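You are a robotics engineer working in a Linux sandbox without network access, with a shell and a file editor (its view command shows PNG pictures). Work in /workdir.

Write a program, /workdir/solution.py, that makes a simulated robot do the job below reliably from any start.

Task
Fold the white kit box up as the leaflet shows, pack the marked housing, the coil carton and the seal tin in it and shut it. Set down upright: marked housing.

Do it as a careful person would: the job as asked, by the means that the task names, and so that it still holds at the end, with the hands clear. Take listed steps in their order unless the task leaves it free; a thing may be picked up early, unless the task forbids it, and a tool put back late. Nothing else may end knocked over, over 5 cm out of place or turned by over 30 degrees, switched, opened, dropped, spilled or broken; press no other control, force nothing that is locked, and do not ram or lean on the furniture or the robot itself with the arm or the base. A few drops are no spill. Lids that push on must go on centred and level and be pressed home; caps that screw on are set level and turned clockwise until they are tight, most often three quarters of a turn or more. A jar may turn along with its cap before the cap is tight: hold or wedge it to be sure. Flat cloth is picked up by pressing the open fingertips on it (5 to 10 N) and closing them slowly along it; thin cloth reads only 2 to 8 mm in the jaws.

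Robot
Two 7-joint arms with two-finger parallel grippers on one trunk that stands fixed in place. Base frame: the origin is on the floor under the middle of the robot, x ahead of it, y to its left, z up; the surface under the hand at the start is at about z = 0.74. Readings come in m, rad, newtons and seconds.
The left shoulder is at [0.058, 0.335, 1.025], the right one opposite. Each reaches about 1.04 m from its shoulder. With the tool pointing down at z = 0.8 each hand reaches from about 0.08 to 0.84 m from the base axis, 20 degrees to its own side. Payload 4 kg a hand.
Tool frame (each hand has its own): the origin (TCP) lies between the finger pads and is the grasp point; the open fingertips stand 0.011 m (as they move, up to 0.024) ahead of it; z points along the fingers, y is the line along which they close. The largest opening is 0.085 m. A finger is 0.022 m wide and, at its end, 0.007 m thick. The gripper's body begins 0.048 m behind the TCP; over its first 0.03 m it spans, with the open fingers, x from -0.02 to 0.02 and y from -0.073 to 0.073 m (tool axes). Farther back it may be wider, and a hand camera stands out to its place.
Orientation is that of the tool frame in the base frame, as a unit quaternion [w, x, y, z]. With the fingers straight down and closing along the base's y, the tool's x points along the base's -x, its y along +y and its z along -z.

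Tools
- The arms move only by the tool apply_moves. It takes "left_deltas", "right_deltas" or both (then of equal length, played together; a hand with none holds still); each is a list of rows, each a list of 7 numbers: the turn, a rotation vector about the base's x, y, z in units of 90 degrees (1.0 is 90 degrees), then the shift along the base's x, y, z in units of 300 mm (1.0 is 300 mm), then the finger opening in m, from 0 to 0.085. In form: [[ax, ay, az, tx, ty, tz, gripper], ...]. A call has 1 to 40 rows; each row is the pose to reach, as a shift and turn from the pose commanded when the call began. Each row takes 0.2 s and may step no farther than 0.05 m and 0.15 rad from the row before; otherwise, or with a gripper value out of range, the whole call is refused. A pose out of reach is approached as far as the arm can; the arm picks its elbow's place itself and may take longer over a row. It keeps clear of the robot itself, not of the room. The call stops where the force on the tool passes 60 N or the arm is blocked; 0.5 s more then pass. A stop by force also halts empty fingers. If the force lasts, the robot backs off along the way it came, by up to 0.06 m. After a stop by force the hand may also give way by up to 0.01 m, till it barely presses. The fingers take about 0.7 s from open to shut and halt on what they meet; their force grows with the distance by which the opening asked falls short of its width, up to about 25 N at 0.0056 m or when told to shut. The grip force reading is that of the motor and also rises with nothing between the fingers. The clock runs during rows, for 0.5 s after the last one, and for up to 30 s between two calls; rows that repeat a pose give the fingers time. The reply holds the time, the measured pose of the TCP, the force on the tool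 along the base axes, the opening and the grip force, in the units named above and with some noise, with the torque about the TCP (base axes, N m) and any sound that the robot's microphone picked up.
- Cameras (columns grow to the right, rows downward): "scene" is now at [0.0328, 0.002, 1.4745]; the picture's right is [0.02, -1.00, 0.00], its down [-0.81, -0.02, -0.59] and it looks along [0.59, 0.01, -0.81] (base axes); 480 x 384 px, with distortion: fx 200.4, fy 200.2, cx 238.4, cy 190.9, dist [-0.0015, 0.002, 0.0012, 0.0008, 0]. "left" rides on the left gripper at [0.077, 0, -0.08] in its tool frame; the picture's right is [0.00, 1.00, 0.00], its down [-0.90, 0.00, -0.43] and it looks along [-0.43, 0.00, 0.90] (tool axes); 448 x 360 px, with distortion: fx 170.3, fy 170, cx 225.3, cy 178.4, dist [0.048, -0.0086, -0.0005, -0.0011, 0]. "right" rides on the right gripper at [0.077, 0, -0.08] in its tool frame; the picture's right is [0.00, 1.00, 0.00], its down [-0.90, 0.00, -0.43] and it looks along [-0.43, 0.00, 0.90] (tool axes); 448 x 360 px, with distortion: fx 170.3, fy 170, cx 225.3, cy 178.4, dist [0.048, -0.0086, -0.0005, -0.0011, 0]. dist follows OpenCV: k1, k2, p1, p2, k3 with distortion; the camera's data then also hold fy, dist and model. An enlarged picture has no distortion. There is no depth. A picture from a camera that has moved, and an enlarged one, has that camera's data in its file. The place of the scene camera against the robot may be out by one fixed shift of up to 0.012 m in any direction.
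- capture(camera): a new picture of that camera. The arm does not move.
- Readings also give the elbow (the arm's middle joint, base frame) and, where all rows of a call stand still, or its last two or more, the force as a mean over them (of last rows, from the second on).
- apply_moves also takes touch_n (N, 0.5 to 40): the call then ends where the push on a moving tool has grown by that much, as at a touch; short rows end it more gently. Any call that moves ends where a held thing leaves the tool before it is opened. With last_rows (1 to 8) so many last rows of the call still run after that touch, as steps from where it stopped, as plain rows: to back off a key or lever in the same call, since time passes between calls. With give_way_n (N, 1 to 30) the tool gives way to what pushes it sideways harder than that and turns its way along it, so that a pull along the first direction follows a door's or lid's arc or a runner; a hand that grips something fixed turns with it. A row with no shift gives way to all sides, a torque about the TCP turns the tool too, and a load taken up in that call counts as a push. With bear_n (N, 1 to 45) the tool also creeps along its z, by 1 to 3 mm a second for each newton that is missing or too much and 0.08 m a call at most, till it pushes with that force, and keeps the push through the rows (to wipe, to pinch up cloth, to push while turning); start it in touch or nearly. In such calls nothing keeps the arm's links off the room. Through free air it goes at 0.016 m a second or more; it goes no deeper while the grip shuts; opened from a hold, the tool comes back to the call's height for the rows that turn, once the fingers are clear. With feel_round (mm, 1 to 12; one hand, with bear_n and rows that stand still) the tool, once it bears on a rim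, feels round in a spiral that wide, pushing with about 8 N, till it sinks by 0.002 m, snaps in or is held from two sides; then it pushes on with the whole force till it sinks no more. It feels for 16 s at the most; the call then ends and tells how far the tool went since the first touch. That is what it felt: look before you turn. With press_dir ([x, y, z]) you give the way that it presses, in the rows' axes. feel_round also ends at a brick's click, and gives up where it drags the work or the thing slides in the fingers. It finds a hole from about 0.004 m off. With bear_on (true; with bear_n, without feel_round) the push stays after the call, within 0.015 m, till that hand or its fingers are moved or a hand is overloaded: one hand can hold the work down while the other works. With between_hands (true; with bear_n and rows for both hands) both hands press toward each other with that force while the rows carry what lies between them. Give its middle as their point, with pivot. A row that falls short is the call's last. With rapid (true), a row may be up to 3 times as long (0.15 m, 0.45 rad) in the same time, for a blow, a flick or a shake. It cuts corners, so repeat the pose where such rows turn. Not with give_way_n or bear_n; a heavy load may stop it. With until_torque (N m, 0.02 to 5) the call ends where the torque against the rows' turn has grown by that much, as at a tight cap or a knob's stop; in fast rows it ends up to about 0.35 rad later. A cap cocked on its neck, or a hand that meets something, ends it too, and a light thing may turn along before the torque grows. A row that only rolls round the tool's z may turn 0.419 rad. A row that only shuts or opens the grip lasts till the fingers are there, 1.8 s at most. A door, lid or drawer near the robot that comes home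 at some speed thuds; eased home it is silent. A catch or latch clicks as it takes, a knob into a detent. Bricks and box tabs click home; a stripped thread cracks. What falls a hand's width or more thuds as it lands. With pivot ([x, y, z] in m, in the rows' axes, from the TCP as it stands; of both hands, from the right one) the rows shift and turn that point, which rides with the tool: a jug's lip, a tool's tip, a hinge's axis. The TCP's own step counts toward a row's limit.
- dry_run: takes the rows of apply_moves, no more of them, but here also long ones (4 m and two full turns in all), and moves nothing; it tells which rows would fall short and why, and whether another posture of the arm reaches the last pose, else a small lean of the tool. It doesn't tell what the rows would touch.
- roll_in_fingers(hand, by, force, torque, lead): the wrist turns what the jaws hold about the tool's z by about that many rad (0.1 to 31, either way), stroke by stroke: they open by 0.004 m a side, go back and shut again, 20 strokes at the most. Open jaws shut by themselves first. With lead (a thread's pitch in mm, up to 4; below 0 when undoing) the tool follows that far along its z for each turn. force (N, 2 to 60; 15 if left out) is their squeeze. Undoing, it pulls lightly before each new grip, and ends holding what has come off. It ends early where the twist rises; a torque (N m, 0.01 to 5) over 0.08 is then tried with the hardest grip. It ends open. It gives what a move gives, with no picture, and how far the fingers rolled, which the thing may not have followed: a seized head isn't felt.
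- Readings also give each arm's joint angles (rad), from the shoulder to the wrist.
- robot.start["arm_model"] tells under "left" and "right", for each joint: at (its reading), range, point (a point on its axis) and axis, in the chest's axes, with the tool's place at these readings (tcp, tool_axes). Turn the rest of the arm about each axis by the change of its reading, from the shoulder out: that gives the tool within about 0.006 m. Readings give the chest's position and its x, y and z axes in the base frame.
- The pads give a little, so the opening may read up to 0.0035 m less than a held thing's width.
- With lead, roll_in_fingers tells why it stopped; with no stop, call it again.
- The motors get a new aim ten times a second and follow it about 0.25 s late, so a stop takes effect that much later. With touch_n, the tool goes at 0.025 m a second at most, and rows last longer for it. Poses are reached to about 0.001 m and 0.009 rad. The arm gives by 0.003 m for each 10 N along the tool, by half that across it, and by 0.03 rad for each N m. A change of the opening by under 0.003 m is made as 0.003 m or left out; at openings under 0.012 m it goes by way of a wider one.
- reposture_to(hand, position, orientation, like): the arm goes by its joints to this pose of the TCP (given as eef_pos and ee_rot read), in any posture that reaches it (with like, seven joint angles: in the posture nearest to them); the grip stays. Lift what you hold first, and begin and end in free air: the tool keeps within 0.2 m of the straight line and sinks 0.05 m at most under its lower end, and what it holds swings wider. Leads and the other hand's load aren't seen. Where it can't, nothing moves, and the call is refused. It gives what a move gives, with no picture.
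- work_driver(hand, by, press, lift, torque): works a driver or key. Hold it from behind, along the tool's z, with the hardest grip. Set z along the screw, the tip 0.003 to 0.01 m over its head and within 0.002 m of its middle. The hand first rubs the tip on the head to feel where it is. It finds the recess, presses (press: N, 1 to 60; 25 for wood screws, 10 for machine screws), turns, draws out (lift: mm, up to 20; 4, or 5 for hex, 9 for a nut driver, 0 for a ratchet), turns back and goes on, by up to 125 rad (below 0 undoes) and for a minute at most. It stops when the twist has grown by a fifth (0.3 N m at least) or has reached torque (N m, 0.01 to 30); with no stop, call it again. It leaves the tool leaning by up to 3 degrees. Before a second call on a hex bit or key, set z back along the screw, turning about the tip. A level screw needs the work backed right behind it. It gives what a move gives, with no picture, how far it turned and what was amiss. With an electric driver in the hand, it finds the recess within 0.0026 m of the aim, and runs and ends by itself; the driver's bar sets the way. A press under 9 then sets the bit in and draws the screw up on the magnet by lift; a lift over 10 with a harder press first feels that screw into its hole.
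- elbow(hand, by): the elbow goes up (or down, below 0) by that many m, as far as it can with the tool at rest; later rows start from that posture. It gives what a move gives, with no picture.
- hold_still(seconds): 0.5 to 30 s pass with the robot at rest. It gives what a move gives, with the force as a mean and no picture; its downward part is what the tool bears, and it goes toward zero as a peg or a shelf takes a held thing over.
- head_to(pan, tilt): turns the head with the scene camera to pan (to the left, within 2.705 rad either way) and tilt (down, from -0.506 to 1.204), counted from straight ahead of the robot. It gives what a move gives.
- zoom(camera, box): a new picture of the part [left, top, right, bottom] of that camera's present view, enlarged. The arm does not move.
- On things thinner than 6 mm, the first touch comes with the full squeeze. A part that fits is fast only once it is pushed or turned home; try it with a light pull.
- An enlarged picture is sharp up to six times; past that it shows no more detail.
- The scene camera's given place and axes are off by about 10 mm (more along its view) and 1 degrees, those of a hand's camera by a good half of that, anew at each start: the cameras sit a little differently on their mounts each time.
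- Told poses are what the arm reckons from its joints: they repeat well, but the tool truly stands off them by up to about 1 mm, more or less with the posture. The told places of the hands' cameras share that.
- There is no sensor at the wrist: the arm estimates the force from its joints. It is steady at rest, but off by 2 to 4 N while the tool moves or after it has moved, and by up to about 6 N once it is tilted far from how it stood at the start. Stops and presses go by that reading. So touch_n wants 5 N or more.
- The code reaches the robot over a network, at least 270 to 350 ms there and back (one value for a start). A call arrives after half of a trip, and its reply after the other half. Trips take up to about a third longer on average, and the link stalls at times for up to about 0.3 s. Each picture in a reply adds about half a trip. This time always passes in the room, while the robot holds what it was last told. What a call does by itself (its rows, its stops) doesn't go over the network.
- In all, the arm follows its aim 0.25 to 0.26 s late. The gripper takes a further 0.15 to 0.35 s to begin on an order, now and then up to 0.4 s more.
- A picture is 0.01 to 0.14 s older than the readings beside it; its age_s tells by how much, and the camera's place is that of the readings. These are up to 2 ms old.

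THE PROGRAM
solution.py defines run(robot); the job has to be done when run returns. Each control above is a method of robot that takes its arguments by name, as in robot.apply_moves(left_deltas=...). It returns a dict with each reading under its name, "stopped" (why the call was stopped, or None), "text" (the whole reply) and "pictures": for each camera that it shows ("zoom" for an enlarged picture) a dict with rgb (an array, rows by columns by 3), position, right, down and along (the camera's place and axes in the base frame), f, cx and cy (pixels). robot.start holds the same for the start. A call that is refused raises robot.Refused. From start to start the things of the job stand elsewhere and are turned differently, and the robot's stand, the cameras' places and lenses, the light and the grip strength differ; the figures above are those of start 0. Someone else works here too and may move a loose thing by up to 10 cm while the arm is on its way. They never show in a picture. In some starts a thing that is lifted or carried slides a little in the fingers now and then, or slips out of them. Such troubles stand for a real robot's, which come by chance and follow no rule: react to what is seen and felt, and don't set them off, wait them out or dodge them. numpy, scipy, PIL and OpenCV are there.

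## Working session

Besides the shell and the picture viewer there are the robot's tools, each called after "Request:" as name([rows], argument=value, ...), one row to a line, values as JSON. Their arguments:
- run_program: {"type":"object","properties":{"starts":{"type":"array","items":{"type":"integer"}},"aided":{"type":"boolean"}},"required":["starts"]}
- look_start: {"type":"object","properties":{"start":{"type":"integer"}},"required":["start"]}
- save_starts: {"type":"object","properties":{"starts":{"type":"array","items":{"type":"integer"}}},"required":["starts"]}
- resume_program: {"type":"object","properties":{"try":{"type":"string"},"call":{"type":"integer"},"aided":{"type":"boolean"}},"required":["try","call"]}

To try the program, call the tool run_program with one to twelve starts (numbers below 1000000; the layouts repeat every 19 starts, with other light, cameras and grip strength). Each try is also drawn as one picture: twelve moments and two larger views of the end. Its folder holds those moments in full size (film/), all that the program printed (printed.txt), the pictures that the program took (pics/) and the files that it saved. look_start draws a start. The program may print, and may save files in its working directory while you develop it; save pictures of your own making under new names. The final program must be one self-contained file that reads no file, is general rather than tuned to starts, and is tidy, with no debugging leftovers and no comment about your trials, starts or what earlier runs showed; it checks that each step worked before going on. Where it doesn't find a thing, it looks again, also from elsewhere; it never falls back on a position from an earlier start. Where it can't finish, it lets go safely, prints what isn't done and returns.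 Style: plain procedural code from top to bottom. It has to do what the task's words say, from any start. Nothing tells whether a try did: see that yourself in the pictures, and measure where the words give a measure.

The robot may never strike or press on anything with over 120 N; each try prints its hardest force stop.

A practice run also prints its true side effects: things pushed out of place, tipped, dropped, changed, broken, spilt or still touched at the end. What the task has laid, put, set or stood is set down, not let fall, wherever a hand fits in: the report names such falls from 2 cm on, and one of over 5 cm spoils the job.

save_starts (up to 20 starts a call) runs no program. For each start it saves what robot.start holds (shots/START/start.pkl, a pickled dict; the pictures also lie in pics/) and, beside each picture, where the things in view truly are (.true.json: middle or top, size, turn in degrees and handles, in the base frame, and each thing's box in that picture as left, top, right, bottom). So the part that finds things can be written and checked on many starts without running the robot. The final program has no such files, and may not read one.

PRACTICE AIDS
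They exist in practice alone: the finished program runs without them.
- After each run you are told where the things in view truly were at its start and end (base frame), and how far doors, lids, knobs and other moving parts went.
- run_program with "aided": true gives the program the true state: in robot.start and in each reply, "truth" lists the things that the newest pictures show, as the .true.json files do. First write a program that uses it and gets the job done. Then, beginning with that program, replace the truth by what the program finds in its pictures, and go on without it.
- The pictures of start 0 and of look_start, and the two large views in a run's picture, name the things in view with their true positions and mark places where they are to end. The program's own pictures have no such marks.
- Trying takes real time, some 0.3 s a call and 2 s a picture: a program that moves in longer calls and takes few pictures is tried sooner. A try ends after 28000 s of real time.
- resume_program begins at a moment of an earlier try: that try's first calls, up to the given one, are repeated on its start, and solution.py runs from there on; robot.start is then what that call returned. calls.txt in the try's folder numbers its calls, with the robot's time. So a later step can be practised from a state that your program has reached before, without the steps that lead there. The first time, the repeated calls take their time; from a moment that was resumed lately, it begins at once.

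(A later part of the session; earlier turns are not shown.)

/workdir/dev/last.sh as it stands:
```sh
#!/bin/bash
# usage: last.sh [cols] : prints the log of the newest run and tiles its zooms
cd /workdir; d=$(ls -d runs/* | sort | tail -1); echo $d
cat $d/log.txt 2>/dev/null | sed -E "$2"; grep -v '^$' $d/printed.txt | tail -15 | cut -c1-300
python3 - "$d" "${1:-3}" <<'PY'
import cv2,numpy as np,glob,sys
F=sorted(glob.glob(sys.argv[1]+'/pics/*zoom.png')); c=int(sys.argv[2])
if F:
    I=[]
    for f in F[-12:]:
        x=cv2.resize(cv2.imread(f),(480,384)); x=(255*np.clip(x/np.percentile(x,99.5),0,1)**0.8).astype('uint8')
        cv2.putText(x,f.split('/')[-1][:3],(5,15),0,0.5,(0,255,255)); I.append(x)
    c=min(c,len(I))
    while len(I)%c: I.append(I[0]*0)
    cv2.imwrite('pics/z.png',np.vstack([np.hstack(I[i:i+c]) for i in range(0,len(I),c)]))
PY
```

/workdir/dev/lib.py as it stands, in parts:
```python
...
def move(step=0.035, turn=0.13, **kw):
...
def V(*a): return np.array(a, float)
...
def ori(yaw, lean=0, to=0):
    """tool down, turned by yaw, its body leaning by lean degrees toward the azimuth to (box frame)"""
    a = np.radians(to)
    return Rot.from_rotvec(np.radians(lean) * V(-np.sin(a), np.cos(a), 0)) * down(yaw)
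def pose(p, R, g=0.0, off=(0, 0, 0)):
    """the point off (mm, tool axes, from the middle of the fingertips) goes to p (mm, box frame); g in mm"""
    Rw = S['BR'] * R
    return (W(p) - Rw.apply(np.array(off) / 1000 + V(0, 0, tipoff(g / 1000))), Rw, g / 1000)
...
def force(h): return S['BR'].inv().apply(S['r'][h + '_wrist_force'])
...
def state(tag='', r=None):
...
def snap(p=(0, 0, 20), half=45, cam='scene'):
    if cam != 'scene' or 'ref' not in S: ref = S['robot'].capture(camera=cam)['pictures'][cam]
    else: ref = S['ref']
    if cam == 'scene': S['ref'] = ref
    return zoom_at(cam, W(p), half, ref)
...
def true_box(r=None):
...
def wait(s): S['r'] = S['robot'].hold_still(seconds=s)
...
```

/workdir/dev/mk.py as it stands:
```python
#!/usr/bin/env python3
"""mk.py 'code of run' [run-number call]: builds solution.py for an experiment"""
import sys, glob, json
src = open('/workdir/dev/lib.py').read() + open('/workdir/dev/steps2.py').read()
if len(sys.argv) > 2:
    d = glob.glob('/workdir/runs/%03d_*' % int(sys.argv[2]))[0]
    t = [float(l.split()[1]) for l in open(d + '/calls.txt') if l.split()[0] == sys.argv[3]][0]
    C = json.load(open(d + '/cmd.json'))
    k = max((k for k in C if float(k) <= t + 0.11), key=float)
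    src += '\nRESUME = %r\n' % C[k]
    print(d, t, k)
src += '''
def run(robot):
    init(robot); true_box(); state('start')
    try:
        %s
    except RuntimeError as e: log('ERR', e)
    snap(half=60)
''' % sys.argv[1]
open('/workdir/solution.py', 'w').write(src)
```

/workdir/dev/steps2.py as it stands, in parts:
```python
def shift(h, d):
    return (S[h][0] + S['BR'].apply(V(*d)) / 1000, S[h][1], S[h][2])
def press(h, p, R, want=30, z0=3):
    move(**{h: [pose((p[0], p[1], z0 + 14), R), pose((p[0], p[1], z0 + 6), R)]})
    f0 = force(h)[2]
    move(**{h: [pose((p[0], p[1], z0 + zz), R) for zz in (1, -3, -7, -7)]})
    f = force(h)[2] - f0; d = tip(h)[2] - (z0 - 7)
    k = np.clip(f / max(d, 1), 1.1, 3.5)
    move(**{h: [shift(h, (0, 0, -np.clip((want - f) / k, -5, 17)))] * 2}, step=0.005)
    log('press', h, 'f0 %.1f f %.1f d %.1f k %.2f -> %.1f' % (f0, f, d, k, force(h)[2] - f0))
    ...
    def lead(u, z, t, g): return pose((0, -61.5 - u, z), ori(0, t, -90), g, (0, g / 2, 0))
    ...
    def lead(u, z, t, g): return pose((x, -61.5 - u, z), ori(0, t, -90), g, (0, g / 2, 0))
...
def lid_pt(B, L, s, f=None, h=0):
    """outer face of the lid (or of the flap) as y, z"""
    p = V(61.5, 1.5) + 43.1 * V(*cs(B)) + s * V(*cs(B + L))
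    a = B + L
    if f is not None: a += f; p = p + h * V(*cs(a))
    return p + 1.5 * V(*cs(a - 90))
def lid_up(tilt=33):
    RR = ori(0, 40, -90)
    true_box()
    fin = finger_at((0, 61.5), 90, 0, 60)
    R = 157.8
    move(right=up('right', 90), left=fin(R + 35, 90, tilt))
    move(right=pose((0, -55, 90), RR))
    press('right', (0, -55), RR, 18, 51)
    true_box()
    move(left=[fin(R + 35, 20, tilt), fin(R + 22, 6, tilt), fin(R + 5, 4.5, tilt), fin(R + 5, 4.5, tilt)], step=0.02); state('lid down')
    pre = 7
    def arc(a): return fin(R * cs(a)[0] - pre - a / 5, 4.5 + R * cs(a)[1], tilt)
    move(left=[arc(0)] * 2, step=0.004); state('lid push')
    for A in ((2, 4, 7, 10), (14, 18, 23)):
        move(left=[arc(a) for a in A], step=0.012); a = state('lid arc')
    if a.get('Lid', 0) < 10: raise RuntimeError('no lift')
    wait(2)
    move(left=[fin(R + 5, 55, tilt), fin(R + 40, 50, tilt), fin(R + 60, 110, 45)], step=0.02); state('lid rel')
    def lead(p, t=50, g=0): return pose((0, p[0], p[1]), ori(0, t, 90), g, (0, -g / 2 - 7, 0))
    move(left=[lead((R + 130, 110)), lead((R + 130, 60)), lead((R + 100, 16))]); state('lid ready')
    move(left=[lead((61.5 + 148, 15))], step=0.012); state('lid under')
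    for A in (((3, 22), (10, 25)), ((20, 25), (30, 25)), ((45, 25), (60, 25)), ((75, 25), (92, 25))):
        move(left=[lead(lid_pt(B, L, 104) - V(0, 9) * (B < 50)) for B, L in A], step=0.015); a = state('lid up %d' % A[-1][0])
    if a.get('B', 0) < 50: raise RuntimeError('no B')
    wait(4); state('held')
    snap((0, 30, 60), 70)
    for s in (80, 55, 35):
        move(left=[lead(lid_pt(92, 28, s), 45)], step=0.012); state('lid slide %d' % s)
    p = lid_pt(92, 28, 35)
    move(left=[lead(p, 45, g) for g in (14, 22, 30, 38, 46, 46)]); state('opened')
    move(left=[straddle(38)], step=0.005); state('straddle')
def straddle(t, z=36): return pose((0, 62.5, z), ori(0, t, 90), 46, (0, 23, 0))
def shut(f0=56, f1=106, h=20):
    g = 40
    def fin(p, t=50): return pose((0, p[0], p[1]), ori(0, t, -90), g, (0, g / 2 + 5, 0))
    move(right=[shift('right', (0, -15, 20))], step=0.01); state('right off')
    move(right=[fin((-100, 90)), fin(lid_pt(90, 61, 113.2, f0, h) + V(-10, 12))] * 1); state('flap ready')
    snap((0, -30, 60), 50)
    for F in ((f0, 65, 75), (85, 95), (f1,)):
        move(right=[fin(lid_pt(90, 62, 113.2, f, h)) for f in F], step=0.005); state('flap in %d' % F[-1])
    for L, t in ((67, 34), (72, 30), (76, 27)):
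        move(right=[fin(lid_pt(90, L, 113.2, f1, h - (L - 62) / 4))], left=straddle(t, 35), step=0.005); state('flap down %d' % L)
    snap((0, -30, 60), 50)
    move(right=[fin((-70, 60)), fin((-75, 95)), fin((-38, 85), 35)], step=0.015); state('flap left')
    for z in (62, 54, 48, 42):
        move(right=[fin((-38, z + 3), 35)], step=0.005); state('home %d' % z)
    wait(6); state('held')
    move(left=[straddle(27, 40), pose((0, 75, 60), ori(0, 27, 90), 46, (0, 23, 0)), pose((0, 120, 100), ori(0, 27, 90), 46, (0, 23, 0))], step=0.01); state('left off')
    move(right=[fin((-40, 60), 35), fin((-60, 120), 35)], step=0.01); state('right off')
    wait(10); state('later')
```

```bash
cd /workdir; dev/last.sh 2 's/[LR]s=89 //g; s/[LR][FB]e=(8[789]|9[01]) //g; s/F=[0-9]+ T=8[0-9] I=9[0-9]//; s/[LR]w=102 //g'
```

```text
runs/032_start12
start | t266 F=89 T=82 Fl=58 box 0,0,2 -6 | L 19.6,223.7,83.7 F1,-0,-1 g24.0 R -18.0,154.9,4.2 F-0,-4,25 g0.0 
press right f0 0.5 f 7.2 d 5.0 k 1.43 -> 17.4
lid down | t277 F=91 T=82 Fl=58 box 0,0,1 -6 | L 0.2,199.1,21.4 F1,0,1 g60.1 R 1.6,-51.5,48.0 F0,-2,18 g0.0 
lid push | t279 F=91 T=82 B=1 Lid=2 Fl=58 box 0,0,1 -6 | L 0.3,190.8,21.6 F1,5,0 g61.2 R 1.7,-51.5,48.0 F1,-2,18 g0.0 
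lid arc | t280 F=91 T=82 B=9 Lid=8 Fl=58 box 0,0,1 -6 | L -0.3,182.9,48.3 F0,0,-1 g60.5 R 1.7,-51.5,48.0 F1,-3,18 g0.0 
lid arc | t282 F=91 T=82 B=19 Lid=12 Fl=58 box 0,0,2 -6 | L 0.2,170.0,82.8 F2,1,0 g60.5 R 1.7,-51.5,47.9 F0,-4,19 g0.0 
lid rel | t287 F=91 T=82 B=5 Fl=57 box 0,0,1 -6 | L 0.3,257.8,131.6 F-0,0,1 g60.1 R 1.8,-51.2,48.0 F1,-2,18 g0.0 
lid ready | t289 F=91 T=82 B=5 Fl=57 box 0,1,1 -6 | L 0.3,262.1,11.5 F1,-1,1 g0.0 R 1.8,-51.1,48.0 F0,-2,19 g0.0 
lid under | t291 F=91 T=82 B=9 Lid=3 Fl=58 box 0,1,1 -6 | L -0.0,213.6,10.8 F1,1,1 g0.0 R 1.9,-51.2,48.0 F0,-2,18 g0.0 
lid up 10 | t293 F=91 T=82 B=20 Lid=10 Fl=57 box 1,1,2 -6 | L 0.2,194.4,53.6 F-1,1,-2 g0.0 R 2.0,-51.5,48.0 F1,-3,19 g0.0 
lid up 30 | t294 F=91 T=82 B=38 Lid=12 Fl=57 box 1,1,2 -6 tilt1 | L 0.4,163.4,93.4 F2,1,-1 g0.0 R 2.0,-51.5,48.0 F1,-3,18 g0.0 
lid up 60 | t296 F=91 T=82 B=72 Lid=9 Fl=57 box 1,1,2 -6 | L -0.0,97.3,137.7 F1,2,0 g0.0 R 2.0,-51.1,48.0 F1,-2,18 g0.0 
lid up 92 | t298 F=91 T=82 B=91 Lid=27 Fl=57 box 1,1,2 -6 | L 0.4,18.4,132.8 F3,2,1 g0.0 R 2.0,-51.2,48.0 F0,-3,18 g0.0 
held | t303 F=91 T=82 B=91 Lid=27 Fl=57 box 1,1,2 -6 | L 0.2,18.5,133.0 F2,2,1 g0.0 R 2.0,-51.2,48.2 F1,-2,18 g0.0 
lid slide 80 | t306  B=91 Lid=30 Fl=57 box 1,1,1 -6 | L 0.2,26.3,110.6 F1,1,2 g0.0 R 2.1,-50.9,48.2 F1,-2,17 g0.0 
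lid slide 55 | t307  B=91 Lid=31 Fl=57 box 1,1,1 -6 | L -0.0,39.0,89.1 F0,-1,3 g0.0 R 2.1,-50.8,48.2 F1,-2,18 g0.0 
lid slide 35 | t308  B=91 Lid=31 Fl=57 box 1,1,1 -6 | L -0.1,49.4,72.0 F2,1,4 g0.0 R 2.1,-50.8,48.2 F1,-2,18 g0.0 
opened | t310  B=91 Lid=31 Fl=57 box 1,1,1 -6 | L 0.3,66.0,55.7 F0,2,4 g46.9 R 2.1,-50.8,48.2 F1,-1,18 g0.0 
straddle | t313  B=91 Lid=50 Fl=57 box 1,1,1 -6 | L 0.6,46.3,54.6 F-0,6,8 g49.9 R 2.1,-51.0,48.1 F1,-2,18 g0.0 
   KEY stopped in row 3 (left hand) the held thing left the tool; the commanded pose is now the measured one
right off | t314  B=91 Lid=48 Fl=52 box 1,-15,1 -7 | L 0.9,44.0,51.9 F1,1,3 g46.4 R 1.4,-67.8,55.2 F2,-0,-1 g0.0 stopped in row 3 (left hand): the held thing left the tool; 
flap ready | t316  B=90 Lid=38 Fl=52 box 0,-22,1 -7 | L 0.8,44.4,52.2 F1,1,3 g46.0 R -0.1,-82.5,84.1 F2,0,-1 g40.0 
flap in 75 | t318  B=55 Lid=25 Fl=52 box 0,-75,1 -6 | L 0.9,44.0,51.8 F0,-0,1 g46.0 R -0.3,-69.8,64.1 F2,-0,0 g40.0 
flap in 95 | t319  B=54 Lid=25 box 0,-76,1 -6 | L 0.8,44.0,51.8 F0,-0,1 g46.0 R 0.0,-63.7,60.7 F3,-1,1 g40.0 
flap in 106 | t320  B=54 Lid=25 box 0,-76,1 -6 | L 0.9,44.0,51.8 F0,-0,2 g46.0 R 0.5,-60.3,59.4 F1,-1,1 g40.0 
flap down 67 | t322  B=55 Lid=25 box 1,-77,1 -6 | L -0.4,43.8,48.0 F1,0,1 g46.0 R 0.1,-62.3,54.0 F2,0,7 g39.2 
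flap down 72 | t323  B=57 Lid=26 box 1,-77,2 -6 | L -0.0,42.2,46.3 F1,-0,1 g46.0 R 0.0,-61.8,52.7 F0,2,19 g37.6 
flap down 76 | t324 F=91 T=90 I=90 B=58 Lid=26 box 1,-77,1 -6 | L -0.7,42.6,45.9 F1,-0,0 g46.0 R 0.1,-61.6,50.6 F0,2,29 g36.7 
flap left | t327 F=89 T=90 B=49 Lid=24 Fl=52 box -2,-103,1 -6 | L -0.3,42.8,45.9 F1,-0,0 g46.0 R -0.5,-58.4,70.3 F2,0,-0 g40.0 
home 62 | t329 F=89 T=90 B=49 Lid=24 Fl=52 box -2,-103,1 -6 | L -0.3,42.6,45.8 F1,-1,0 g46.0 R -0.0,-58.6,50.2 F1,-0,1 g40.0 
home 54 | t330 F=89 T=90 B=49 Lid=24 Fl=52 box -2,-103,1 -6 | L -0.3,42.6,45.8 F1,-0,0 g46.0 R 0.1,-58.4,42.6 F2,-1,0 g40.0 
home 48 | t331 F=89 T=90 B=49 Lid=24 Fl=52 box -2,-103,1 -6 | L -0.3,42.6,45.8 F1,-1,0 g46.0 R -0.1,-58.5,36.6 F2,0,0 g40.0 
home 42 | t332 F=89 T=90 B=49 Lid=24 Fl=52 box -2,-103,1 -6 | L -0.3,42.6,45.8 F1,-0,0 g46.0 R 0.2,-58.4,30.3 F1,1,0 g40.0 
held | t339 F=89 T=90 B=49 Lid=24 Fl=52 box -2,-103,1 -6 | L -0.3,42.6,45.8 F1,-0,0 g46.0 R 0.2,-58.5,30.3 F1,0,0 g40.0 
left off | t342 F=89 T=90 B=50 Lid=24 Fl=52 box -2,-103,1 -6 | L -0.3,99.7,110.5 F1,-2,0 g46.0 R 0.3,-58.5,30.3 F1,0,0 g40.0 
right off | t345 F=89 T=90 B=50 Lid=24 Fl=52 box -2,-103,1 -6 | L -0.3,99.3,110.1 F1,-2,0 g46.0 R 0.4,-81.1,105.6 F2,0,1 g40.0 
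later | t356 F=89 T=90 B=50 Lid=24 Fl=52 box -2,-103,1 -6 | L -0.3,99.2,110.2 F1,-1,1 g46.0 R -0.1,-81.4,105.5 F2,0,1 g40.0 
```

```bash
cd /workdir; python3 - <<'E'
s=open('dev/steps2.py').read()
s=s[:s.index("    wait(4); state('held')\n    snap((0, 30, 60), 70)")]
s+='''    wait(4); state('held')
    move(left=[lead(lid_pt(92, 28, 72), 45)], step=0.012); state('lid slide')
    p = lid_pt(92, 28, 72)
    move(left=[lead(p, 45, g) for g in (14, 26, 38, 50, 60, 70, 80, 80)]); state('opened')
def on_lid(L, t=None, s=72, gap=1.5):
    p = lid_pt(91, L - 1, s)
    if t is None: t = np.degrees(np.arccos((63 + gap - p[0]) / 80))
    return pose((0, p[0], p[1]), ori(0, t, 90), 80, (0, -40, 0))
def shut(f0=56, f1=110, h=20):
    g = 40
    true_box()
    def fin(p, t=50, g=g): return pose((0, p[0], p[1]), ori(0, t, -90), g, (0, g / 2 + 5, 0))
    move(left=[on_lid(36, 50), on_lid(45, 48)], step=0.008); state('lid 45')
    move(right=[shift('right', (0, 0, 16))], step=0.01)
    move(right=[fin((-66, 60), 50, 0), fin((-66, 40), 55, 0), fin((-64, 30), 55, 0)], step=0.02); state('block')
    move(left=[on_lid(55, 42), on_lid(62, 35), on_lid(69)], step=0.006); state('lid low')
    wait(3)
    move(right=[fin((-85, 35), 55, 0), fin((-95, 70), 50, 20), fin(lid_pt(90, 68, 113.2, f0, h) + V(-12, 12))], step=0.02); state('flap ready')
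    snap((0, -30, 60), 50)
    for F in ((f0, 65, 75), (85, 95), (f1,)):
        move(right=[fin(lid_pt(90, 67, 113.2, f, h))for f in F], step=0.005); state('flap in %d' % F[-1])
    for L in (73, 78):
        move(right=[fin(lid_pt(90, L, 113.2, f1, h - (L - 67) / 1.6))], left=on_lid(L + 1), step=0.005); state('flap down %d' % L)
    snap((0, -30, 60), 50)
    move(right=[fin((-70, 62)), fin((-110, 80))], step=0.015); state('flap left')
    for L in (85, 90, 94):
        move(left=on_lid(L), step=0.004); state('home %d' % L)
    wait(6); state('held')
    move(left=[shift('left', (0, 3, 4)), shift('left', (0, 6, 12))], step=0.004); state('eased')
    move(left=[shift('left', (0, 30, 70))], step=0.02); state('left off')
    wait(10); state('later')
'''
open('dev/steps2.py','w').write(s)
E
grep -n "s hold_still" runs/032_start12/calls.txt | tail -4;  grep -E '"held|30[0-9]\.' runs/032_start12/calls.txt
```

```text
136:136 284.7 s hold_still
144:144 303.3 s hold_still
167:167 339.1 s hold_still
170:170 355.6 s hold_still
144 303.3 s hold_still
145 303.6 s capture
146 304.1 s zoom
147 305.6 s apply_moves
148 307.0 s apply_moves
149 308.2 s apply_moves
```

```bash
cd /workdir; python3 - <<'E'
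s=open('dev/steps2.py').read()
s=s.replace("""    wait(4); state('held')
    move(left=[lead(lid_pt(92, 28, 72), 45)]""","""    wait(4); state('held')
def lid_spread():
    def lead(p, t=50, g=0): return pose((0, p[0], p[1]), ori(0, t, 90), g, (0, -g / 2 - 7, 0))
    move(left=[lead(lid_pt(92, 28, 72), 45)]""")
open('dev/steps2.py','w').write(s)
E
python3 dev/mk.py 'lid_spread(); shut()' 32 144
```

```text
/workdir/runs/032_start12 303.3 298.5
```

Request:
resume_program(try="032_start12", call=144, aided=true)

```text
start 12: the program ran to its end; ended at 356 s after 25 calls; force stops 0; side effects: kit box lid is still touched; picture: runs/033_start12/film.png
truly, at the start (base frame, m): white kit box middle [0.454, 0.152, 0.741], turned -3.0 degrees; marked housing middle [0.461, -0.198, 0.756], turned 101.0 degrees; white kit box inside top [0.454, 0.153, 0.743], turned -3.0 degrees; coil carton middle [0.374, -0.121, 0.755], turned 73.0 degrees; seal tin middle [0.57, -0.194, 0.75], turned -49.0 degrees; white kit box right side middle [0.557, 0.147, 0.741], turned to 0.0 degrees (shut 90.0, open 0.0); white kit box right front ear middle [0.553, 0.062, 0.741], turned to -0.0 degrees (shut 90.0, open 0.0); white kit box front wall middle [0.45, 0.069, 0.741], turned to -0.0 degrees (shut 90.0, open 0.0); white kit box right back ear middle [0.561, 0.229, 0.741], turned to 0.0 degrees (shut 90.0, open 0.0); white kit box wall top middle [0.449, 0.044, 0.741], turned to -0.0 degrees (shut 90.0, open 0.0); white kit box back wall middle [0.458, 0.235, 0.741], turned to -0.0 degrees (shut 90.0, open 0.0); white kit box inner wall middle [0.448, 0.019, 0.741], turned to 0.0 degrees (shut 90.0, open 0.0); white kit box left side middle [0.351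, 0.157, 0.741], turned to 0.0 degrees (shut 90.0, open 0.0); leaflet middle [0.769, 0.034, 0.873], turned -96.0 degrees; white kit box right lid wing middle [0.555, 0.311, 0.741], turned to 0.0 degrees (shut 90.0, open 0.0); white kit box left front ear middle [0.347, 0.072, 0.741], turned to -0.0 degrees (shut 90.0, open 0.0)
truly, at the end (base frame, m): white kit box middle [0.454, 0.114, 0.741], turned -6.0 degrees; marked housing middle [0.461, -0.198, 0.756], turned 101.0 degrees; white kit box inside top [0.455, 0.116, 0.743], turned -6.0 degrees; coil carton middle [0.374, -0.121, 0.755], turned 73.0 degrees; white kit box wall top middle [0.448, 0.056, 0.785], turned to 86.9 degrees (shut 90.0, open 0.0); white kit box lid middle [0.462, 0.186, 0.832], turned to 47.6 degrees (shut 90.0, open 0.0); white kit box front wall middle [0.448, 0.052, 0.763], turned to 89.3 degrees (shut 90.0, open 0.0); white kit box inner wall middle [0.449, 0.06, 0.764], turned to 92.1 degrees (shut 90.0, open 0.0); white kit box lid flap middle [0.459, 0.157, 0.893], turned to 57.8 degrees (shut 90.0, open 0.0); white kit box left front ear middle [0.394, 0.062, 0.764], turned to 89.5 degrees (shut 90.0, open 0.0); white kit box left lid wing middle [0.387, 0.178, 0.831], turned to 101.0 degrees (shut 90.0, open 0.0); white kit box right lid wing middle [0.534, 0.163, 0.831], turned to 101.2 degrees (shut 90.0, open 0.0); white kit box back wall middle [0.462, 0.187, 0.759], turned to 55.7 degrees (shut 90.0, open 0.0); white kit box left side middle [0.373, 0.123, 0.763], turned to 88.9 degrees (shut 90.0, open 0.0); white kit box left back ear middle [0.403, 0.179, 0.763], turned to 87.7 degrees (shut 90.0, open 0.0); white kit box right back ear middle [0.518, 0.167, 0.763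], turned to 88.2 degrees (shut 90.0, open 0.0)
truly, parts that move: white kit box right side turns from 90 (shut) to 0 (open) degrees: 0 at the start, 0 to 88.8 on the way, 88.8 at the end; white kit box right front ear turns from 90 (shut) to 0 (open) degrees: -0 at the start, -0 to -0 on the way, -0 at the end; white kit box front wall turns from 90 (shut) to 0 (open) degrees: -0 at the start, -0 to 90.7 on the way, 89.3 at the end; white kit box right back ear turns from 90 (shut) to 0 (open) degrees: 0 at the start, 0 to 90.1 on the way, 88.2 at the end; white kit box wall top turns from 90 (shut) to 0 (open) degrees: -0 at the start, -0 to 86.9 on the way, 86.9 at the end; white kit box back wall turns from 90 (shut) to 0 (open) degrees: -0 at the start, -0.1 to 90.6 on the way, 55.7 at the end; white kit box inner wall turns from 90 (shut) to 0 (open) degrees: 0 at the start, 0 to 97.4 on the way, 92.1 at the end; white kit box left side turns from 90 (shut) to 0 (open) degrees: 0 at the start, 0 to 88.9 on the way, 88.9 at the end
```

```bash
cd /workdir; dev/last.sh 3 's/[LR]s=89 //g; s/[LR][FB]e=(8[789]|9[01]) //g; s/F=[0-9]+ T=8[0-9] I=9[0-9]//; s/[LR]w=102 //g'
```

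```text
runs/033_start12
start | t303  B=91 Lid=27 Fl=57 box 0,0,2 -6 | L -0.7,17.2,133.0 F2,2,1 g0.0 R 1.2,-52.2,48.1 F1,-2,18 g0.0 
lid slide | t305  B=91 Lid=30 Fl=57 box 0,0,1 -6 | L 0.6,30.6,103.6 F1,0,2 g0.0 R 1.2,-51.9,48.1 F1,-2,18 g0.0 
opened | t307  B=91 Lid=30 Fl=57 box 0,0,1 -6 | L 0.2,59.0,75.8 F-0,-0,2 g81.2 R 1.3,-51.8,48.1 F1,-2,19 g0.0 
lid 45 | t309  B=91 Lid=44 Fl=57 box 0,0,1 -6 | L 0.4,37.8,68.0 F0,1,1 g80.7 R 1.2,-51.8,48.1 F1,-1,18 g0.0 
block | t312  B=91 Lid=39 Fl=57 box 0,-11,1 -6 | L 0.3,37.6,67.7 F1,1,1 g80.7 R -0.2,-67.4,48.1 F-3,-12,38 g0.0 
lid low | t313  B=91 Lid=65 Fl=57 box 0,-11,1 -6 | L 0.0,29.3,54.5 F0,1,4 g81.2 R -0.2,-67.2,48.0 F-3,-11,38 g0.0 
flap ready | t319  B=90 Lid=65 Fl=54 box 0,-14,1 -6 | L 0.6,28.8,53.4 F0,-0,0 g80.7 R -0.6,-89.7,70.7 F1,-0,0 g40.0 
flap in 75 | t322  B=90 Lid=70 Fl=64 box 1,0,1 -6 | L 0.6,28.9,53.5 F0,-0,-1 g80.7 R -0.0,-72.9,55.8 F2,-0,2 g40.0 
flap in 95 | t323  B=88 Lid=72 Fl=76 box 1,2,1 -6 | L 0.5,29.9,53.5 F0,2,-1 g81.2 R 0.4,-67.9,51.2 F1,-2,0 g40.0 
flap in 110 | t325  B=86 Lid=74 Fl=86 box 2,1,1 -6 | L 0.9,30.6,53.3 F0,2,-1 g81.2 R 1.0,-63.3,50.6 F2,-4,1 g40.0 
flap down 73 | t326  B=85 Lid=77 Fl=85 box 1,1,1 -6 | L 0.6,29.9,53.0 F-1,5,4 g82.7 R 0.9,-64.7,46.1 F2,-4,6 g40.7 
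flap down 78 | t328  B=85 Lid=77 Fl=85 box 1,1,1 -6 | L 0.7,28.9,53.9 F-2,6,15 g84.7 R 0.7,-66.6,40.7 F3,-5,8 g40.7 
flap left | t330  B=85 Lid=77 Fl=84 Lw=101 box 2,0,1 -6 | L 1.3,27.7,53.8 F-2,4,16 g84.0 R -0.1,-127.2,62.1 F3,1,-0 g40.0 
home 85 | t331  B=85 Lid=77 Fl=84 Lw=101 box 2,0,1 -6 | L 1.3,26.6,53.5 F-2,3,24 g86.5 R -0.1,-126.8,62.0 F3,1,-0 g40.0 
home 90 | t332  B=85 Lid=77 Fl=84 Lw=101 box 2,-1,1 -6 | L 1.4,26.4,53.4 F-5,6,37 g86.5 R -0.2,-126.9,62.2 F3,1,-0 g40.0 
home 94 | t334  B=85 Lid=77 Fl=84 Lw=101 box 2,-1,1 -6 | L 1.7,26.4,53.2 F-7,7,46 g86.5 R -0.4,-126.9,62.3 F3,1,-0 g40.0 
held | t340  B=85 Lid=77 Fl=84 Lw=101 Rw=101 box 2,-1,1 -7 | L 2.4,25.9,53.0 F-5,6,45 g86.5 R -0.4,-126.9,62.3 F3,1,-0 g40.0 
   KEY stopped in row 5 (left hand) the held thing left the tool; the commanded pose is now the measured one
eased | t343  B=87 Lid=78 Fl=58 Lw=101 Rw=101 box 2,-1,1 -7 | L 2.4,28.1,52.9 F0,-1,2 g79.6 R 0.3,-127.0,61.7 F3,1,-1 g40.0 stopped in row 5 (left hand): the held thing left the tool; 
left off | t344  B=56 Lid=48 Fl=58 Lw=101 Rw=101 box 2,-49,1 -6 | L 2.4,59.4,122.5 F1,-1,-0 g79.2 R 0.1,-126.8,61.8 F3,1,-0 g40.0 
later | t355  B=56 Lid=48 Fl=58 Lw=101 Rw=101 box 2,-49,1 -6 | L 2.3,59.1,122.2 F1,-1,-0 g79.2 R 0.2,-126.8,61.9 F3,1,-0 g40.0 
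```

```bash
cd /workdir; python3 - <<'E'
s=open('dev/steps2.py').read()
s=s.replace("def lid_up(tilt=33):\n    RR = ori(0, 40, -90)","def lid_up(tilt=33):\n    RR = ori(90, 20, -90)")
s=s.replace("""    move(right=pose((0, -55, 90), RR))
    press('right', (0, -55), RR, 18, 51)""","""    move(right=pose((0, -47, 100), RR))
    press('right', (0, -47), RR, 26, 50)""")
s=s[:s.index("def shut(")]
s+='''def shut():
    true_box()
    def fin(y, z, t): return pose((0, y, z), ori(90, t, -90), 0, (-11, 0, 0))
    move(left=[on_lid(36, 50), on_lid(45, 48), on_lid(52, 44)], step=0.008); state('lid 52')
    move(right=[fin(-40, 62, 20)] * 2, step=0.01); state('lifted')
    move(right=[fin(-85, 64, 12)], step=0.02); state('out')
    wait(2); state('creep')
    move(left=[on_lid(58, 40), on_lid(65)], step=0.006); state('lid low')
    snap((0, -30, 60), 50)
    for y, z in ((-72, 62), (-64, 55), (-56, 51), (-46, 50)):
        move(right=[fin(y, z, 10)], step=0.005); state('flap in %d' % y)
    for L in (72, 79):
        move(left=on_lid(L), step=0.005); state('flap down %d' % L)
    snap((0, -30, 60), 50)
    move(right=[fin(-60, 52, 10), fin(-100, 70, 10)], step=0.015); state('flap left')
    for L in (85, 90, 94):
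        move(left=on_lid(L), step=0.004); a = state('home %d' % L)
        if force('left')[2] > 25: break
    wait(6); state('held')
    move(left=[shift('left', (0, 3, 4)), shift('left', (0, 6, 12))], step=0.004); state('eased')
    move(left=[shift('left', (0, 30, 70))], step=0.02); state('left off')
    wait(10); state('later')
'''
open('dev/steps2.py','w').write(s)
E
python3 dev/mk.py 'lid_up(); lid_spread(); shut()' 31 126
```

```text
/workdir/runs/031_start12 266.2 266.2
```

Request:
resume_program(try="031_start12", call=126, aided=true)

```text
start 12: the program ran to its end; ended at 284 s after 11 calls; force stops 0; side effects: none; picture: runs/034_start12/film.png
truly, at the start (base frame, m): white kit box middle [0.454, 0.152, 0.741], turned -3.0 degrees; marked housing middle [0.461, -0.198, 0.756], turned 101.0 degrees; white kit box inside top [0.454, 0.153, 0.743], turned -3.0 degrees; coil carton middle [0.374, -0.121, 0.755], turned 73.0 degrees; seal tin middle [0.57, -0.194, 0.75], turned -49.0 degrees; white kit box right side middle [0.557, 0.147, 0.741], turned to 0.0 degrees (shut 90.0, open 0.0); white kit box right front ear middle [0.553, 0.062, 0.741], turned to -0.0 degrees (shut 90.0, open 0.0); white kit box front wall middle [0.45, 0.069, 0.741], turned to -0.0 degrees (shut 90.0, open 0.0); white kit box right back ear middle [0.561, 0.229, 0.741], turned to 0.0 degrees (shut 90.0, open 0.0); white kit box wall top middle [0.449, 0.044, 0.741], turned to -0.0 degrees (shut 90.0, open 0.0); white kit box back wall middle [0.458, 0.235, 0.741], turned to -0.0 degrees (shut 90.0, open 0.0); white kit box inner wall middle [0.448, 0.019, 0.741], turned to 0.0 degrees (shut 90.0, open 0.0); white kit box left side middle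 [0.351, 0.157, 0.741], turned to 0.0 degrees (shut 90.0, open 0.0); leaflet middle [0.769, 0.034, 0.873], turned -96.0 degrees; white kit box right lid wing middle [0.555, 0.311, 0.741], turned to 0.0 degrees (shut 90.0, open 0.0); white kit box left front ear middle [0.347, 0.072, 0.741], turned to -0.0 degrees (shut 90.0, open 0.0)
truly, at the end (base frame, m): white kit box middle [0.45, 0.115, 0.748], turned -7.0 degrees; marked housing middle [0.461, -0.198, 0.756], turned 101.0 degrees; white kit box inside top [0.45, 0.117, 0.75], turned -7.0 degrees; coil carton middle [0.374, -0.121, 0.755], turned 73.0 degrees; seal tin middle [0.57, -0.194, 0.75], turned -49.0 degrees; white kit box lid flap middle [0.476, 0.337, 0.79], turned to 57.4 degrees (shut 90.0, open 0.0); white kit box inner wall middle [0.444, 0.059, 0.765], turned to 97.5 degrees (shut 90.0, open 0.0); white kit box wall top middle [0.443, 0.053, 0.785], turned to 81.4 degrees (shut 90.0, open 0.0); white kit box front wall middle [0.443, 0.052, 0.763], turned to 89.4 degrees (shut 90.0, open 0.0); white kit box left front ear middle [0.389, 0.061, 0.764], turned to 89.5 degrees (shut 90.0, open 0.0); white kit box right side middle [0.532, 0.104, 0.77], turned to 88.7 degrees (shut 90.0, open 0.0); white kit box right back ear middle [0.514, 0.165, 0.776], turned to 87.8 degrees (shut 90.0, open 0.0); white kit box left side middle [0.369, 0.122, 0.77], turned to 88.7 degrees (shut 90.0, open 0.0); white kit box left back ear middle [0.399, 0.178, 0.776], turned to 87.3 degrees (shut 90.0, open 0.0); white kit box lid middle [0.468, 0.274, 0.767], turned to 0.9 degrees (shut 90.0, open 0.0); white kit box back wall middle [0.46, 0.198, 0.757], turned to 0.6 degrees (shut 90.0, open 0.0)
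truly, parts that move: white kit box right side turns from 90 (shut) to 0 (open) degrees: 0 at the start, 0 to 88.7 on the way, 88.7 at the end; white kit box right front ear turns from 90 (shut) to 0 (open) degrees: -0 at the start, -0 to -0 on the way, -0 at the end; white kit box front wall turns from 90 (shut) to 0 (open) degrees: -0 at the start, -0 to 89.4 on the way, 89.4 at the end; white kit box right back ear turns from 90 (shut) to 0 (open) degrees: 0 at the start, 0 to 88 on the way, 87.8 at the end; white kit box wall top turns from 90 (shut) to 0 (open) degrees: -0 at the start, -0 to 81.5 on the way, 81.4 at the end; white kit box back wall turns from 90 (shut) to 0 (open) degrees: -0 at the start, -0.1 to 0.6 on the way, 0.6 at the end; white kit box inner wall turns from 90 (shut) to 0 (open) degrees: 0 at the start, 0 to 97.5 on the way, 97.5 at the end; white kit box left side turns from 90 (shut) to 0 (open) degrees: 0 at the start, 0 to 88.7 on the way, 88.7 at the end
```

```bash
cd /workdir; dev/last.sh 3 's/[LR]s=89 //g; s/[LR][FB]e=(8[789]|9[01]) //g; s/F=[0-9]+ T=8[0-9] I=9[0-9]//; s/[LR]w=102 //g'
```

```text
runs/034_start12
start | t266 T=82 I=97 Fl=58 box 0,0,2 -6 | L 19.8,223.7,83.7 F1,-0,-1 g24.0 R -17.8,154.9,4.2 F-0,-4,25 g0.0 
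press right f0 0.3 f -0.2 d -0.1 k 1.10 -> -0.1
lid down | t278  Fl=57 box 0,0,2 -6 | L 0.0,198.9,20.3 F1,-1,1 g60.1 R 1.2,-35.2,26.8 F2,0,0 g0.0 
lid push | t280  Fl=57 box 0,-9,2 -6 | L 0.6,187.0,20.3 F0,-1,-0 g60.1 R 1.1,-35.1,26.8 F2,0,0 g0.0 
lid arc | t281  Fl=57 box 0,-16,6 -6 tilt4 | L 0.5,182.2,47.1 F-0,0,0 g60.1 R 1.1,-35.1,26.8 F2,0,0 g0.0 
lid arc | t283  Lid=1 Fl=57 box -1,-37,8 -7 tilt6 | L 0.5,169.9,81.7 F1,-1,-1 g60.1 R 1.1,-35.1,26.8 F2,0,0 g0.0 
ERR no lift
```

```bash
cd /workdir; python3 - <<'E'
s=open('dev/steps2.py').read()
s=s.replace("RR = ori(90, 20, -90)","RR = ori(90, 22, -90)")
s=s.replace("""    move(right=pose((0, -47, 100), RR))
    press('right', (0, -47), RR, 26, 50)""","""    move(right=pose((0, -61, 100), RR))
    press('right', (0, -61), RR, 26, 47)""")
s=s.replace("move(right=[fin(-40, 62, 20)] * 2","move(right=[fin(-50, 62, 22)] * 2")
open('dev/steps2.py','w').write(s)
E
python3 dev/mk.py 'lid_up(); lid_spread(); shut()' 31 126
```

```text
/workdir/runs/031_start12 266.2 266.2
```

Request:
resume_program(try="031_start12", call=126, aided=true)

```text
start 12: the program ran to its end; ended at 353 s after 43 calls; force stops 0; side effects: none; picture: runs/035_start12/film.png
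truly, at the start (base frame, m): white kit box middle [0.454, 0.152, 0.741], turned -3.0 degrees; marked housing middle [0.461, -0.198, 0.756], turned 101.0 degrees; white kit box inside top [0.454, 0.153, 0.743], turned -3.0 degrees; coil carton middle [0.374, -0.121, 0.755], turned 73.0 degrees; seal tin middle [0.57, -0.194, 0.75], turned -49.0 degrees; white kit box right side middle [0.557, 0.147, 0.741], turned to 0.0 degrees (shut 90.0, open 0.0); white kit box right front ear middle [0.553, 0.062, 0.741], turned to -0.0 degrees (shut 90.0, open 0.0); white kit box front wall middle [0.45, 0.069, 0.741], turned to -0.0 degrees (shut 90.0, open 0.0); white kit box right back ear middle [0.561, 0.229, 0.741], turned to 0.0 degrees (shut 90.0, open 0.0); white kit box wall top middle [0.449, 0.044, 0.741], turned to -0.0 degrees (shut 90.0, open 0.0); white kit box back wall middle [0.458, 0.235, 0.741], turned to -0.0 degrees (shut 90.0, open 0.0); white kit box inner wall middle [0.448, 0.019, 0.741], turned to 0.0 degrees (shut 90.0, open 0.0); white kit box left side middle [0.351, 0.157, 0.741], turned to 0.0 degrees (shut 90.0, open 0.0); leaflet middle [0.769, 0.034, 0.873], turned -96.0 degrees; white kit box right lid wing middle [0.555, 0.311, 0.741], turned to 0.0 degrees (shut 90.0, open 0.0); white kit box left front ear middle [0.347, 0.072, 0.741], turned to -0.0 degrees (shut 90.0, open 0.0)
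truly, at the end (base frame, m): white kit box middle [0.456, 0.158, 0.741], turned -7.0 degrees; marked housing middle [0.461, -0.198, 0.756], turned 101.0 degrees; white kit box inside top [0.456, 0.16, 0.743], turned -7.0 degrees; coil carton middle [0.374, -0.121, 0.755], turned 73.0 degrees; seal tin middle [0.57, -0.194, 0.75], turned -49.0 degrees; white kit box wall top middle [0.449, 0.1, 0.785], turned to 81.3 degrees (shut 90.0, open 0.0); white kit box front wall middle [0.449, 0.097, 0.763], turned to 89.4 degrees (shut 90.0, open 0.0); white kit box inner wall middle [0.45, 0.104, 0.764], turned to 97.6 degrees (shut 90.0, open 0.0); white kit box lid flap middle [0.45, 0.109, 0.762], turned to 84.3 degrees (shut 90.0, open 0.0); white kit box back wall middle [0.463, 0.221, 0.763], turned to 87.3 degrees (shut 90.0, open 0.0); white kit box lid middle [0.457, 0.165, 0.782], turned to 95.2 degrees (shut 90.0, open 0.0); white kit box left front ear middle [0.395, 0.107, 0.763], turned to 89.5 degrees (shut 90.0, open 0.0); white kit box left back ear middle [0.406, 0.223, 0.763], turned to 89.6 degrees (shut 90.0, open 0.0); white kit box right back ear middle [0.52, 0.21, 0.763], turned to 89.6 degrees (shut 90.0, open 0.0); white kit box right lid wing middle [0.53, 0.155, 0.766], turned to 101.2 degrees (shut 90.0, open 0.0); white kit box left lid wing middle [0.383, 0.172, 0.766], turned to 101.0 degrees (shut 90.0, open 0.0)
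truly, parts that move: white kit box right side turns from 90 (shut) to 0 (open) degrees: 0 at the start, 0 to 89.6 on the way, 89.6 at the end; white kit box right front ear turns from 90 (shut) to 0 (open) degrees: -0 at the start, -0 to -0 on the way, -0 at the end; white kit box front wall turns from 90 (shut) to 0 (open) degrees: -0 at the start, -0 to 90.6 on the way, 89.4 at the end; white kit box right back ear turns from 90 (shut) to 0 (open) degrees: 0 at the start, 0 to 90.6 on the way, 89.6 at the end; white kit box wall top turns from 90 (shut) to 0 (open) degrees: -0 at the start, -0 to 81.5 on the way, 81.3 at the end; white kit box back wall turns from 90 (shut) to 0 (open) degrees: -0 at the start, -0.1 to 90.6 on the way, 87.3 at the end; white kit box inner wall turns from 90 (shut) to 0 (open) degrees: 0 at the start, 0 to 97.6 on the way, 97.6 at the end; white kit box left side turns from 90 (shut) to 0 (open) degrees: 0 at the start, 0 to 89.6 on the way, 89.6 at the end
```

```bash
cd /workdir; dev/last.sh 3 's/[LR]s=89 //g; s/[LR][FB]e=(8[789]|9[01]) //g; s/F=[0-9]+ T=8[0-9] I=9[0-9]//; s/[LR]w=102 //g'
```

```text
runs/035_start12
start | t266 T=82 I=97 Fl=58 box 0,0,2 -6 | L 19.8,223.7,83.7 F1,-0,-1 g24.0 R -17.8,154.9,4.2 F-0,-4,25 g0.0 
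press right f0 0.3 f 10.8 d 7.0 k 1.55 -> 26.7
lid down | t278  Fl=58 box 0,0,1 -6 | L -0.1,199.0,20.4 F1,-0,1 g60.1 R 0.9,-57.3,46.8 F-2,-6,27 g0.0 
lid push | t279  B=2 Lid=2 Fl=58 box 0,0,1 -6 | L 0.0,190.3,20.9 F1,6,0 g61.2 R 1.0,-57.3,46.8 F-1,-7,27 g0.0 
lid arc | t281  B=9 Lid=8 Fl=58 box 0,0,1 -6 | L 0.2,182.6,47.8 F1,1,-1 g60.5 R 1.0,-57.3,46.8 F-1,-6,26 g0.0 
lid arc | t282  B=19 Lid=12 Fl=58 box 0,0,2 -6 tilt1 | L 0.4,169.9,82.0 F1,0,-3 g60.1 R 1.2,-57.6,46.8 F-1,-7,27 g0.0 
lid rel | t288  B=5 Fl=56 box 0,1,1 -6 | L 0.4,257.7,131.2 F1,-0,1 g60.1 R 1.3,-56.9,46.8 F-1,-5,26 g0.0 
lid ready | t290  Fl=56 box 1,1,1 -6 | L -0.3,262.0,10.4 F1,0,2 g0.0 R 1.3,-56.9,46.7 F-1,-5,26 g0.0 
lid under | t292  Lid=3 Fl=59 box 1,1,1 -6 | L 0.3,213.6,9.5 F1,1,-0 g0.0 R 1.4,-57.0,46.7 F-1,-5,26 g0.0 
lid up 10 | t294  B=20 Lid=10 Fl=57 box 1,1,2 -6 tilt1 | L 0.1,194.6,52.5 F0,1,-1 g0.0 R 1.5,-57.5,46.6 F-1,-5,26 g0.0 
lid up 30 | t295  B=38 Lid=12 Fl=57 box 1,1,2 -6 tilt1 | L -0.3,164.1,92.7 F-0,0,-1 g0.0 R 1.6,-57.3,46.6 F-0,-6,27 g0.0 
lid up 60 | t297  B=71 Lid=9 Fl=57 box 1,1,2 -6 | L 0.1,98.2,136.6 F1,2,-0 g0.0 R 1.6,-56.8,46.5 F-1,-4,26 g0.0 
lid up 92 | t299  B=91 Lid=27 Fl=57 box 1,1,2 -6 tilt1 | L -0.3,18.5,132.4 F1,2,0 g0.0 R 1.7,-57.1,46.5 F-1,-4,27 g0.0 
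held | t304  B=91 Lid=28 Fl=57 box 1,2,2 -6 | L -0.3,18.7,132.6 F1,2,0 g0.0 R 1.8,-56.7,46.5 F-0,-4,27 g0.0 
lid slide | t306  B=91 Lid=31 Fl=57 box 1,2,1 -6 | L 0.2,30.7,102.4 F1,2,2 g0.0 R 1.8,-56.3,46.5 F-1,-3,27 g0.0 
opened | t308  B=91 Lid=32 Fl=57 box 1,2,1 -6 | L 0.3,59.0,74.8 F1,1,2 g81.2 R 1.9,-56.2,46.5 F-1,-4,26 g0.0 
lid 52 | t310  B=91 Lid=51 Fl=57 box 0,0,1 -6 | L 0.2,34.8,62.5 F1,1,2 g80.7 R 1.2,-58.4,46.5 F-1,-3,26 g0.0 
lifted | t311  B=91 Lid=51 Fl=57 box 0,-1,1 -6 | L 0.4,34.1,62.3 F1,-0,3 g81.2 R -0.4,-60.9,57.8 F0,-1,0 g0.0 
out | t313  B=91 Lid=52 Fl=57 box 0,-1,1 -6 | L 0.4,34.2,62.1 F1,-0,2 g81.2 R 0.1,-96.5,62.7 F1,0,0 g0.0 
creep | t316  B=91 Lid=52 Fl=57 box 0,-1,1 -6 | L 0.4,34.2,62.2 F2,-0,2 g81.2 R 0.2,-96.4,62.5 F1,0,0 g0.0 
lid low | t317  B=91 Lid=63 Fl=57 box 0,-5,1 -6 | L 0.1,31.1,55.7 F0,-0,1 g80.7 R 0.2,-96.4,62.5 F0,-0,0 g0.0 
flap in -72 | t319  B=90 Lid=63 Fl=58 box 0,-5,1 -6 | L 0.3,31.2,56.1 F-0,-0,2 g81.2 R 0.0,-84.0,60.0 F1,-2,-0 g0.0 
flap in -64 | t321  B=90 Lid=62 Fl=76 box 0,-5,1 -6 | L 0.8,31.4,56.7 F-0,1,3 g81.2 R 0.8,-76.0,53.0 F1,-2,0 g0.0 
flap in -56 | t322  B=89 Lid=63 Fl=89 box 1,-5,1 -6 | L 0.9,31.5,57.4 F-0,2,4 g81.6 R 0.7,-68.4,48.6 F1,-3,1 g0.0 
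flap in -46 | t323  B=86 Lid=66 Fl=102 box 0,-4,1 -6 | L 1.0,31.6,57.9 F-0,1,4 g82.5 R 0.3,-59.1,47.5 F2,-4,0 g0.0 
flap down 72 | t325  B=85 Lid=75 Fl=107 box 0,-3,1 -6 | L 0.8,30.0,52.2 F0,1,3 g82.1 R -0.0,-57.9,47.9 F2,-3,1 g0.0 
flap down 79 | t326  B=86 Lid=82 Fl=100 box 0,1,1 -6 | L 0.7,28.8,45.9 F0,2,4 g82.7 R 0.3,-58.8,47.7 F1,-3,0 g0.0 
flap left | t328  B=86 Lid=83 Fl=92 box 0,-7,1 -7 | L 0.7,27.5,44.8 F1,0,2 g80.7 R 0.2,-111.6,68.7 F1,-1,0 g0.0 
home 85 | t329  B=87 Lid=88 Fl=90 Lw=101 Rw=101 box 0,-7,1 -7 | L 0.2,27.2,39.1 F-0,-1,3 g81.2 R 0.1,-111.3,68.6 F0,-1,-0 g0.0 
home 90 | t330  B=87 Lid=92 Fl=87 Lw=101 Rw=101 box 0,-7,1 -7 | L 0.6,26.6,34.2 F-1,-1,4 g81.2 R 0.1,-111.3,68.6 F0,-1,-0 g0.0 
home 94 | t332 Ls=90 Rs=90  B=88 Lid=95 Fl=85 Lw=101 Rw=101 box 0,-7,1 -7 | L 0.9,26.1,29.8 F-0,-0,6 g81.6 R 0.1,-111.3,68.6 F0,-1,-0 g0.0 
held | t338 Ls=90 Rs=90  B=88 Lid=95 Fl=85 Lw=101 Rw=101 box 0,-7,1 -7 | L 0.8,26.2,29.7 F0,0,6 g81.6 R 0.1,-111.3,68.6 F0,-1,0 g0.0 
eased | t340 Ls=90 Rs=90  B=87 Lid=95 Fl=84 Lw=101 Rw=101 box 0,-6,1 -7 | L 0.2,33.0,39.6 F1,-1,-0 g80.7 R 0.2,-111.3,68.6 F0,-1,-0 g0.0 
left off | t342 Ls=90  B=87 Lid=95 Fl=84 Lw=101 Rw=101 box 0,-6,1 -7 | L 0.5,62.7,110.0 F1,-2,0 g80.7 R 0.2,-111.3,68.6 F0,-1,-0 g0.0 
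later | t353 Ls=90  B=87 Lid=95 Fl=84 Lw=101 Rw=101 box 0,-6,1 -7 | L 0.5,62.6,109.7 F1,-2,0 g80.7 R 0.2,-111.3,68.6 F0,-1,0 g0.0 
```

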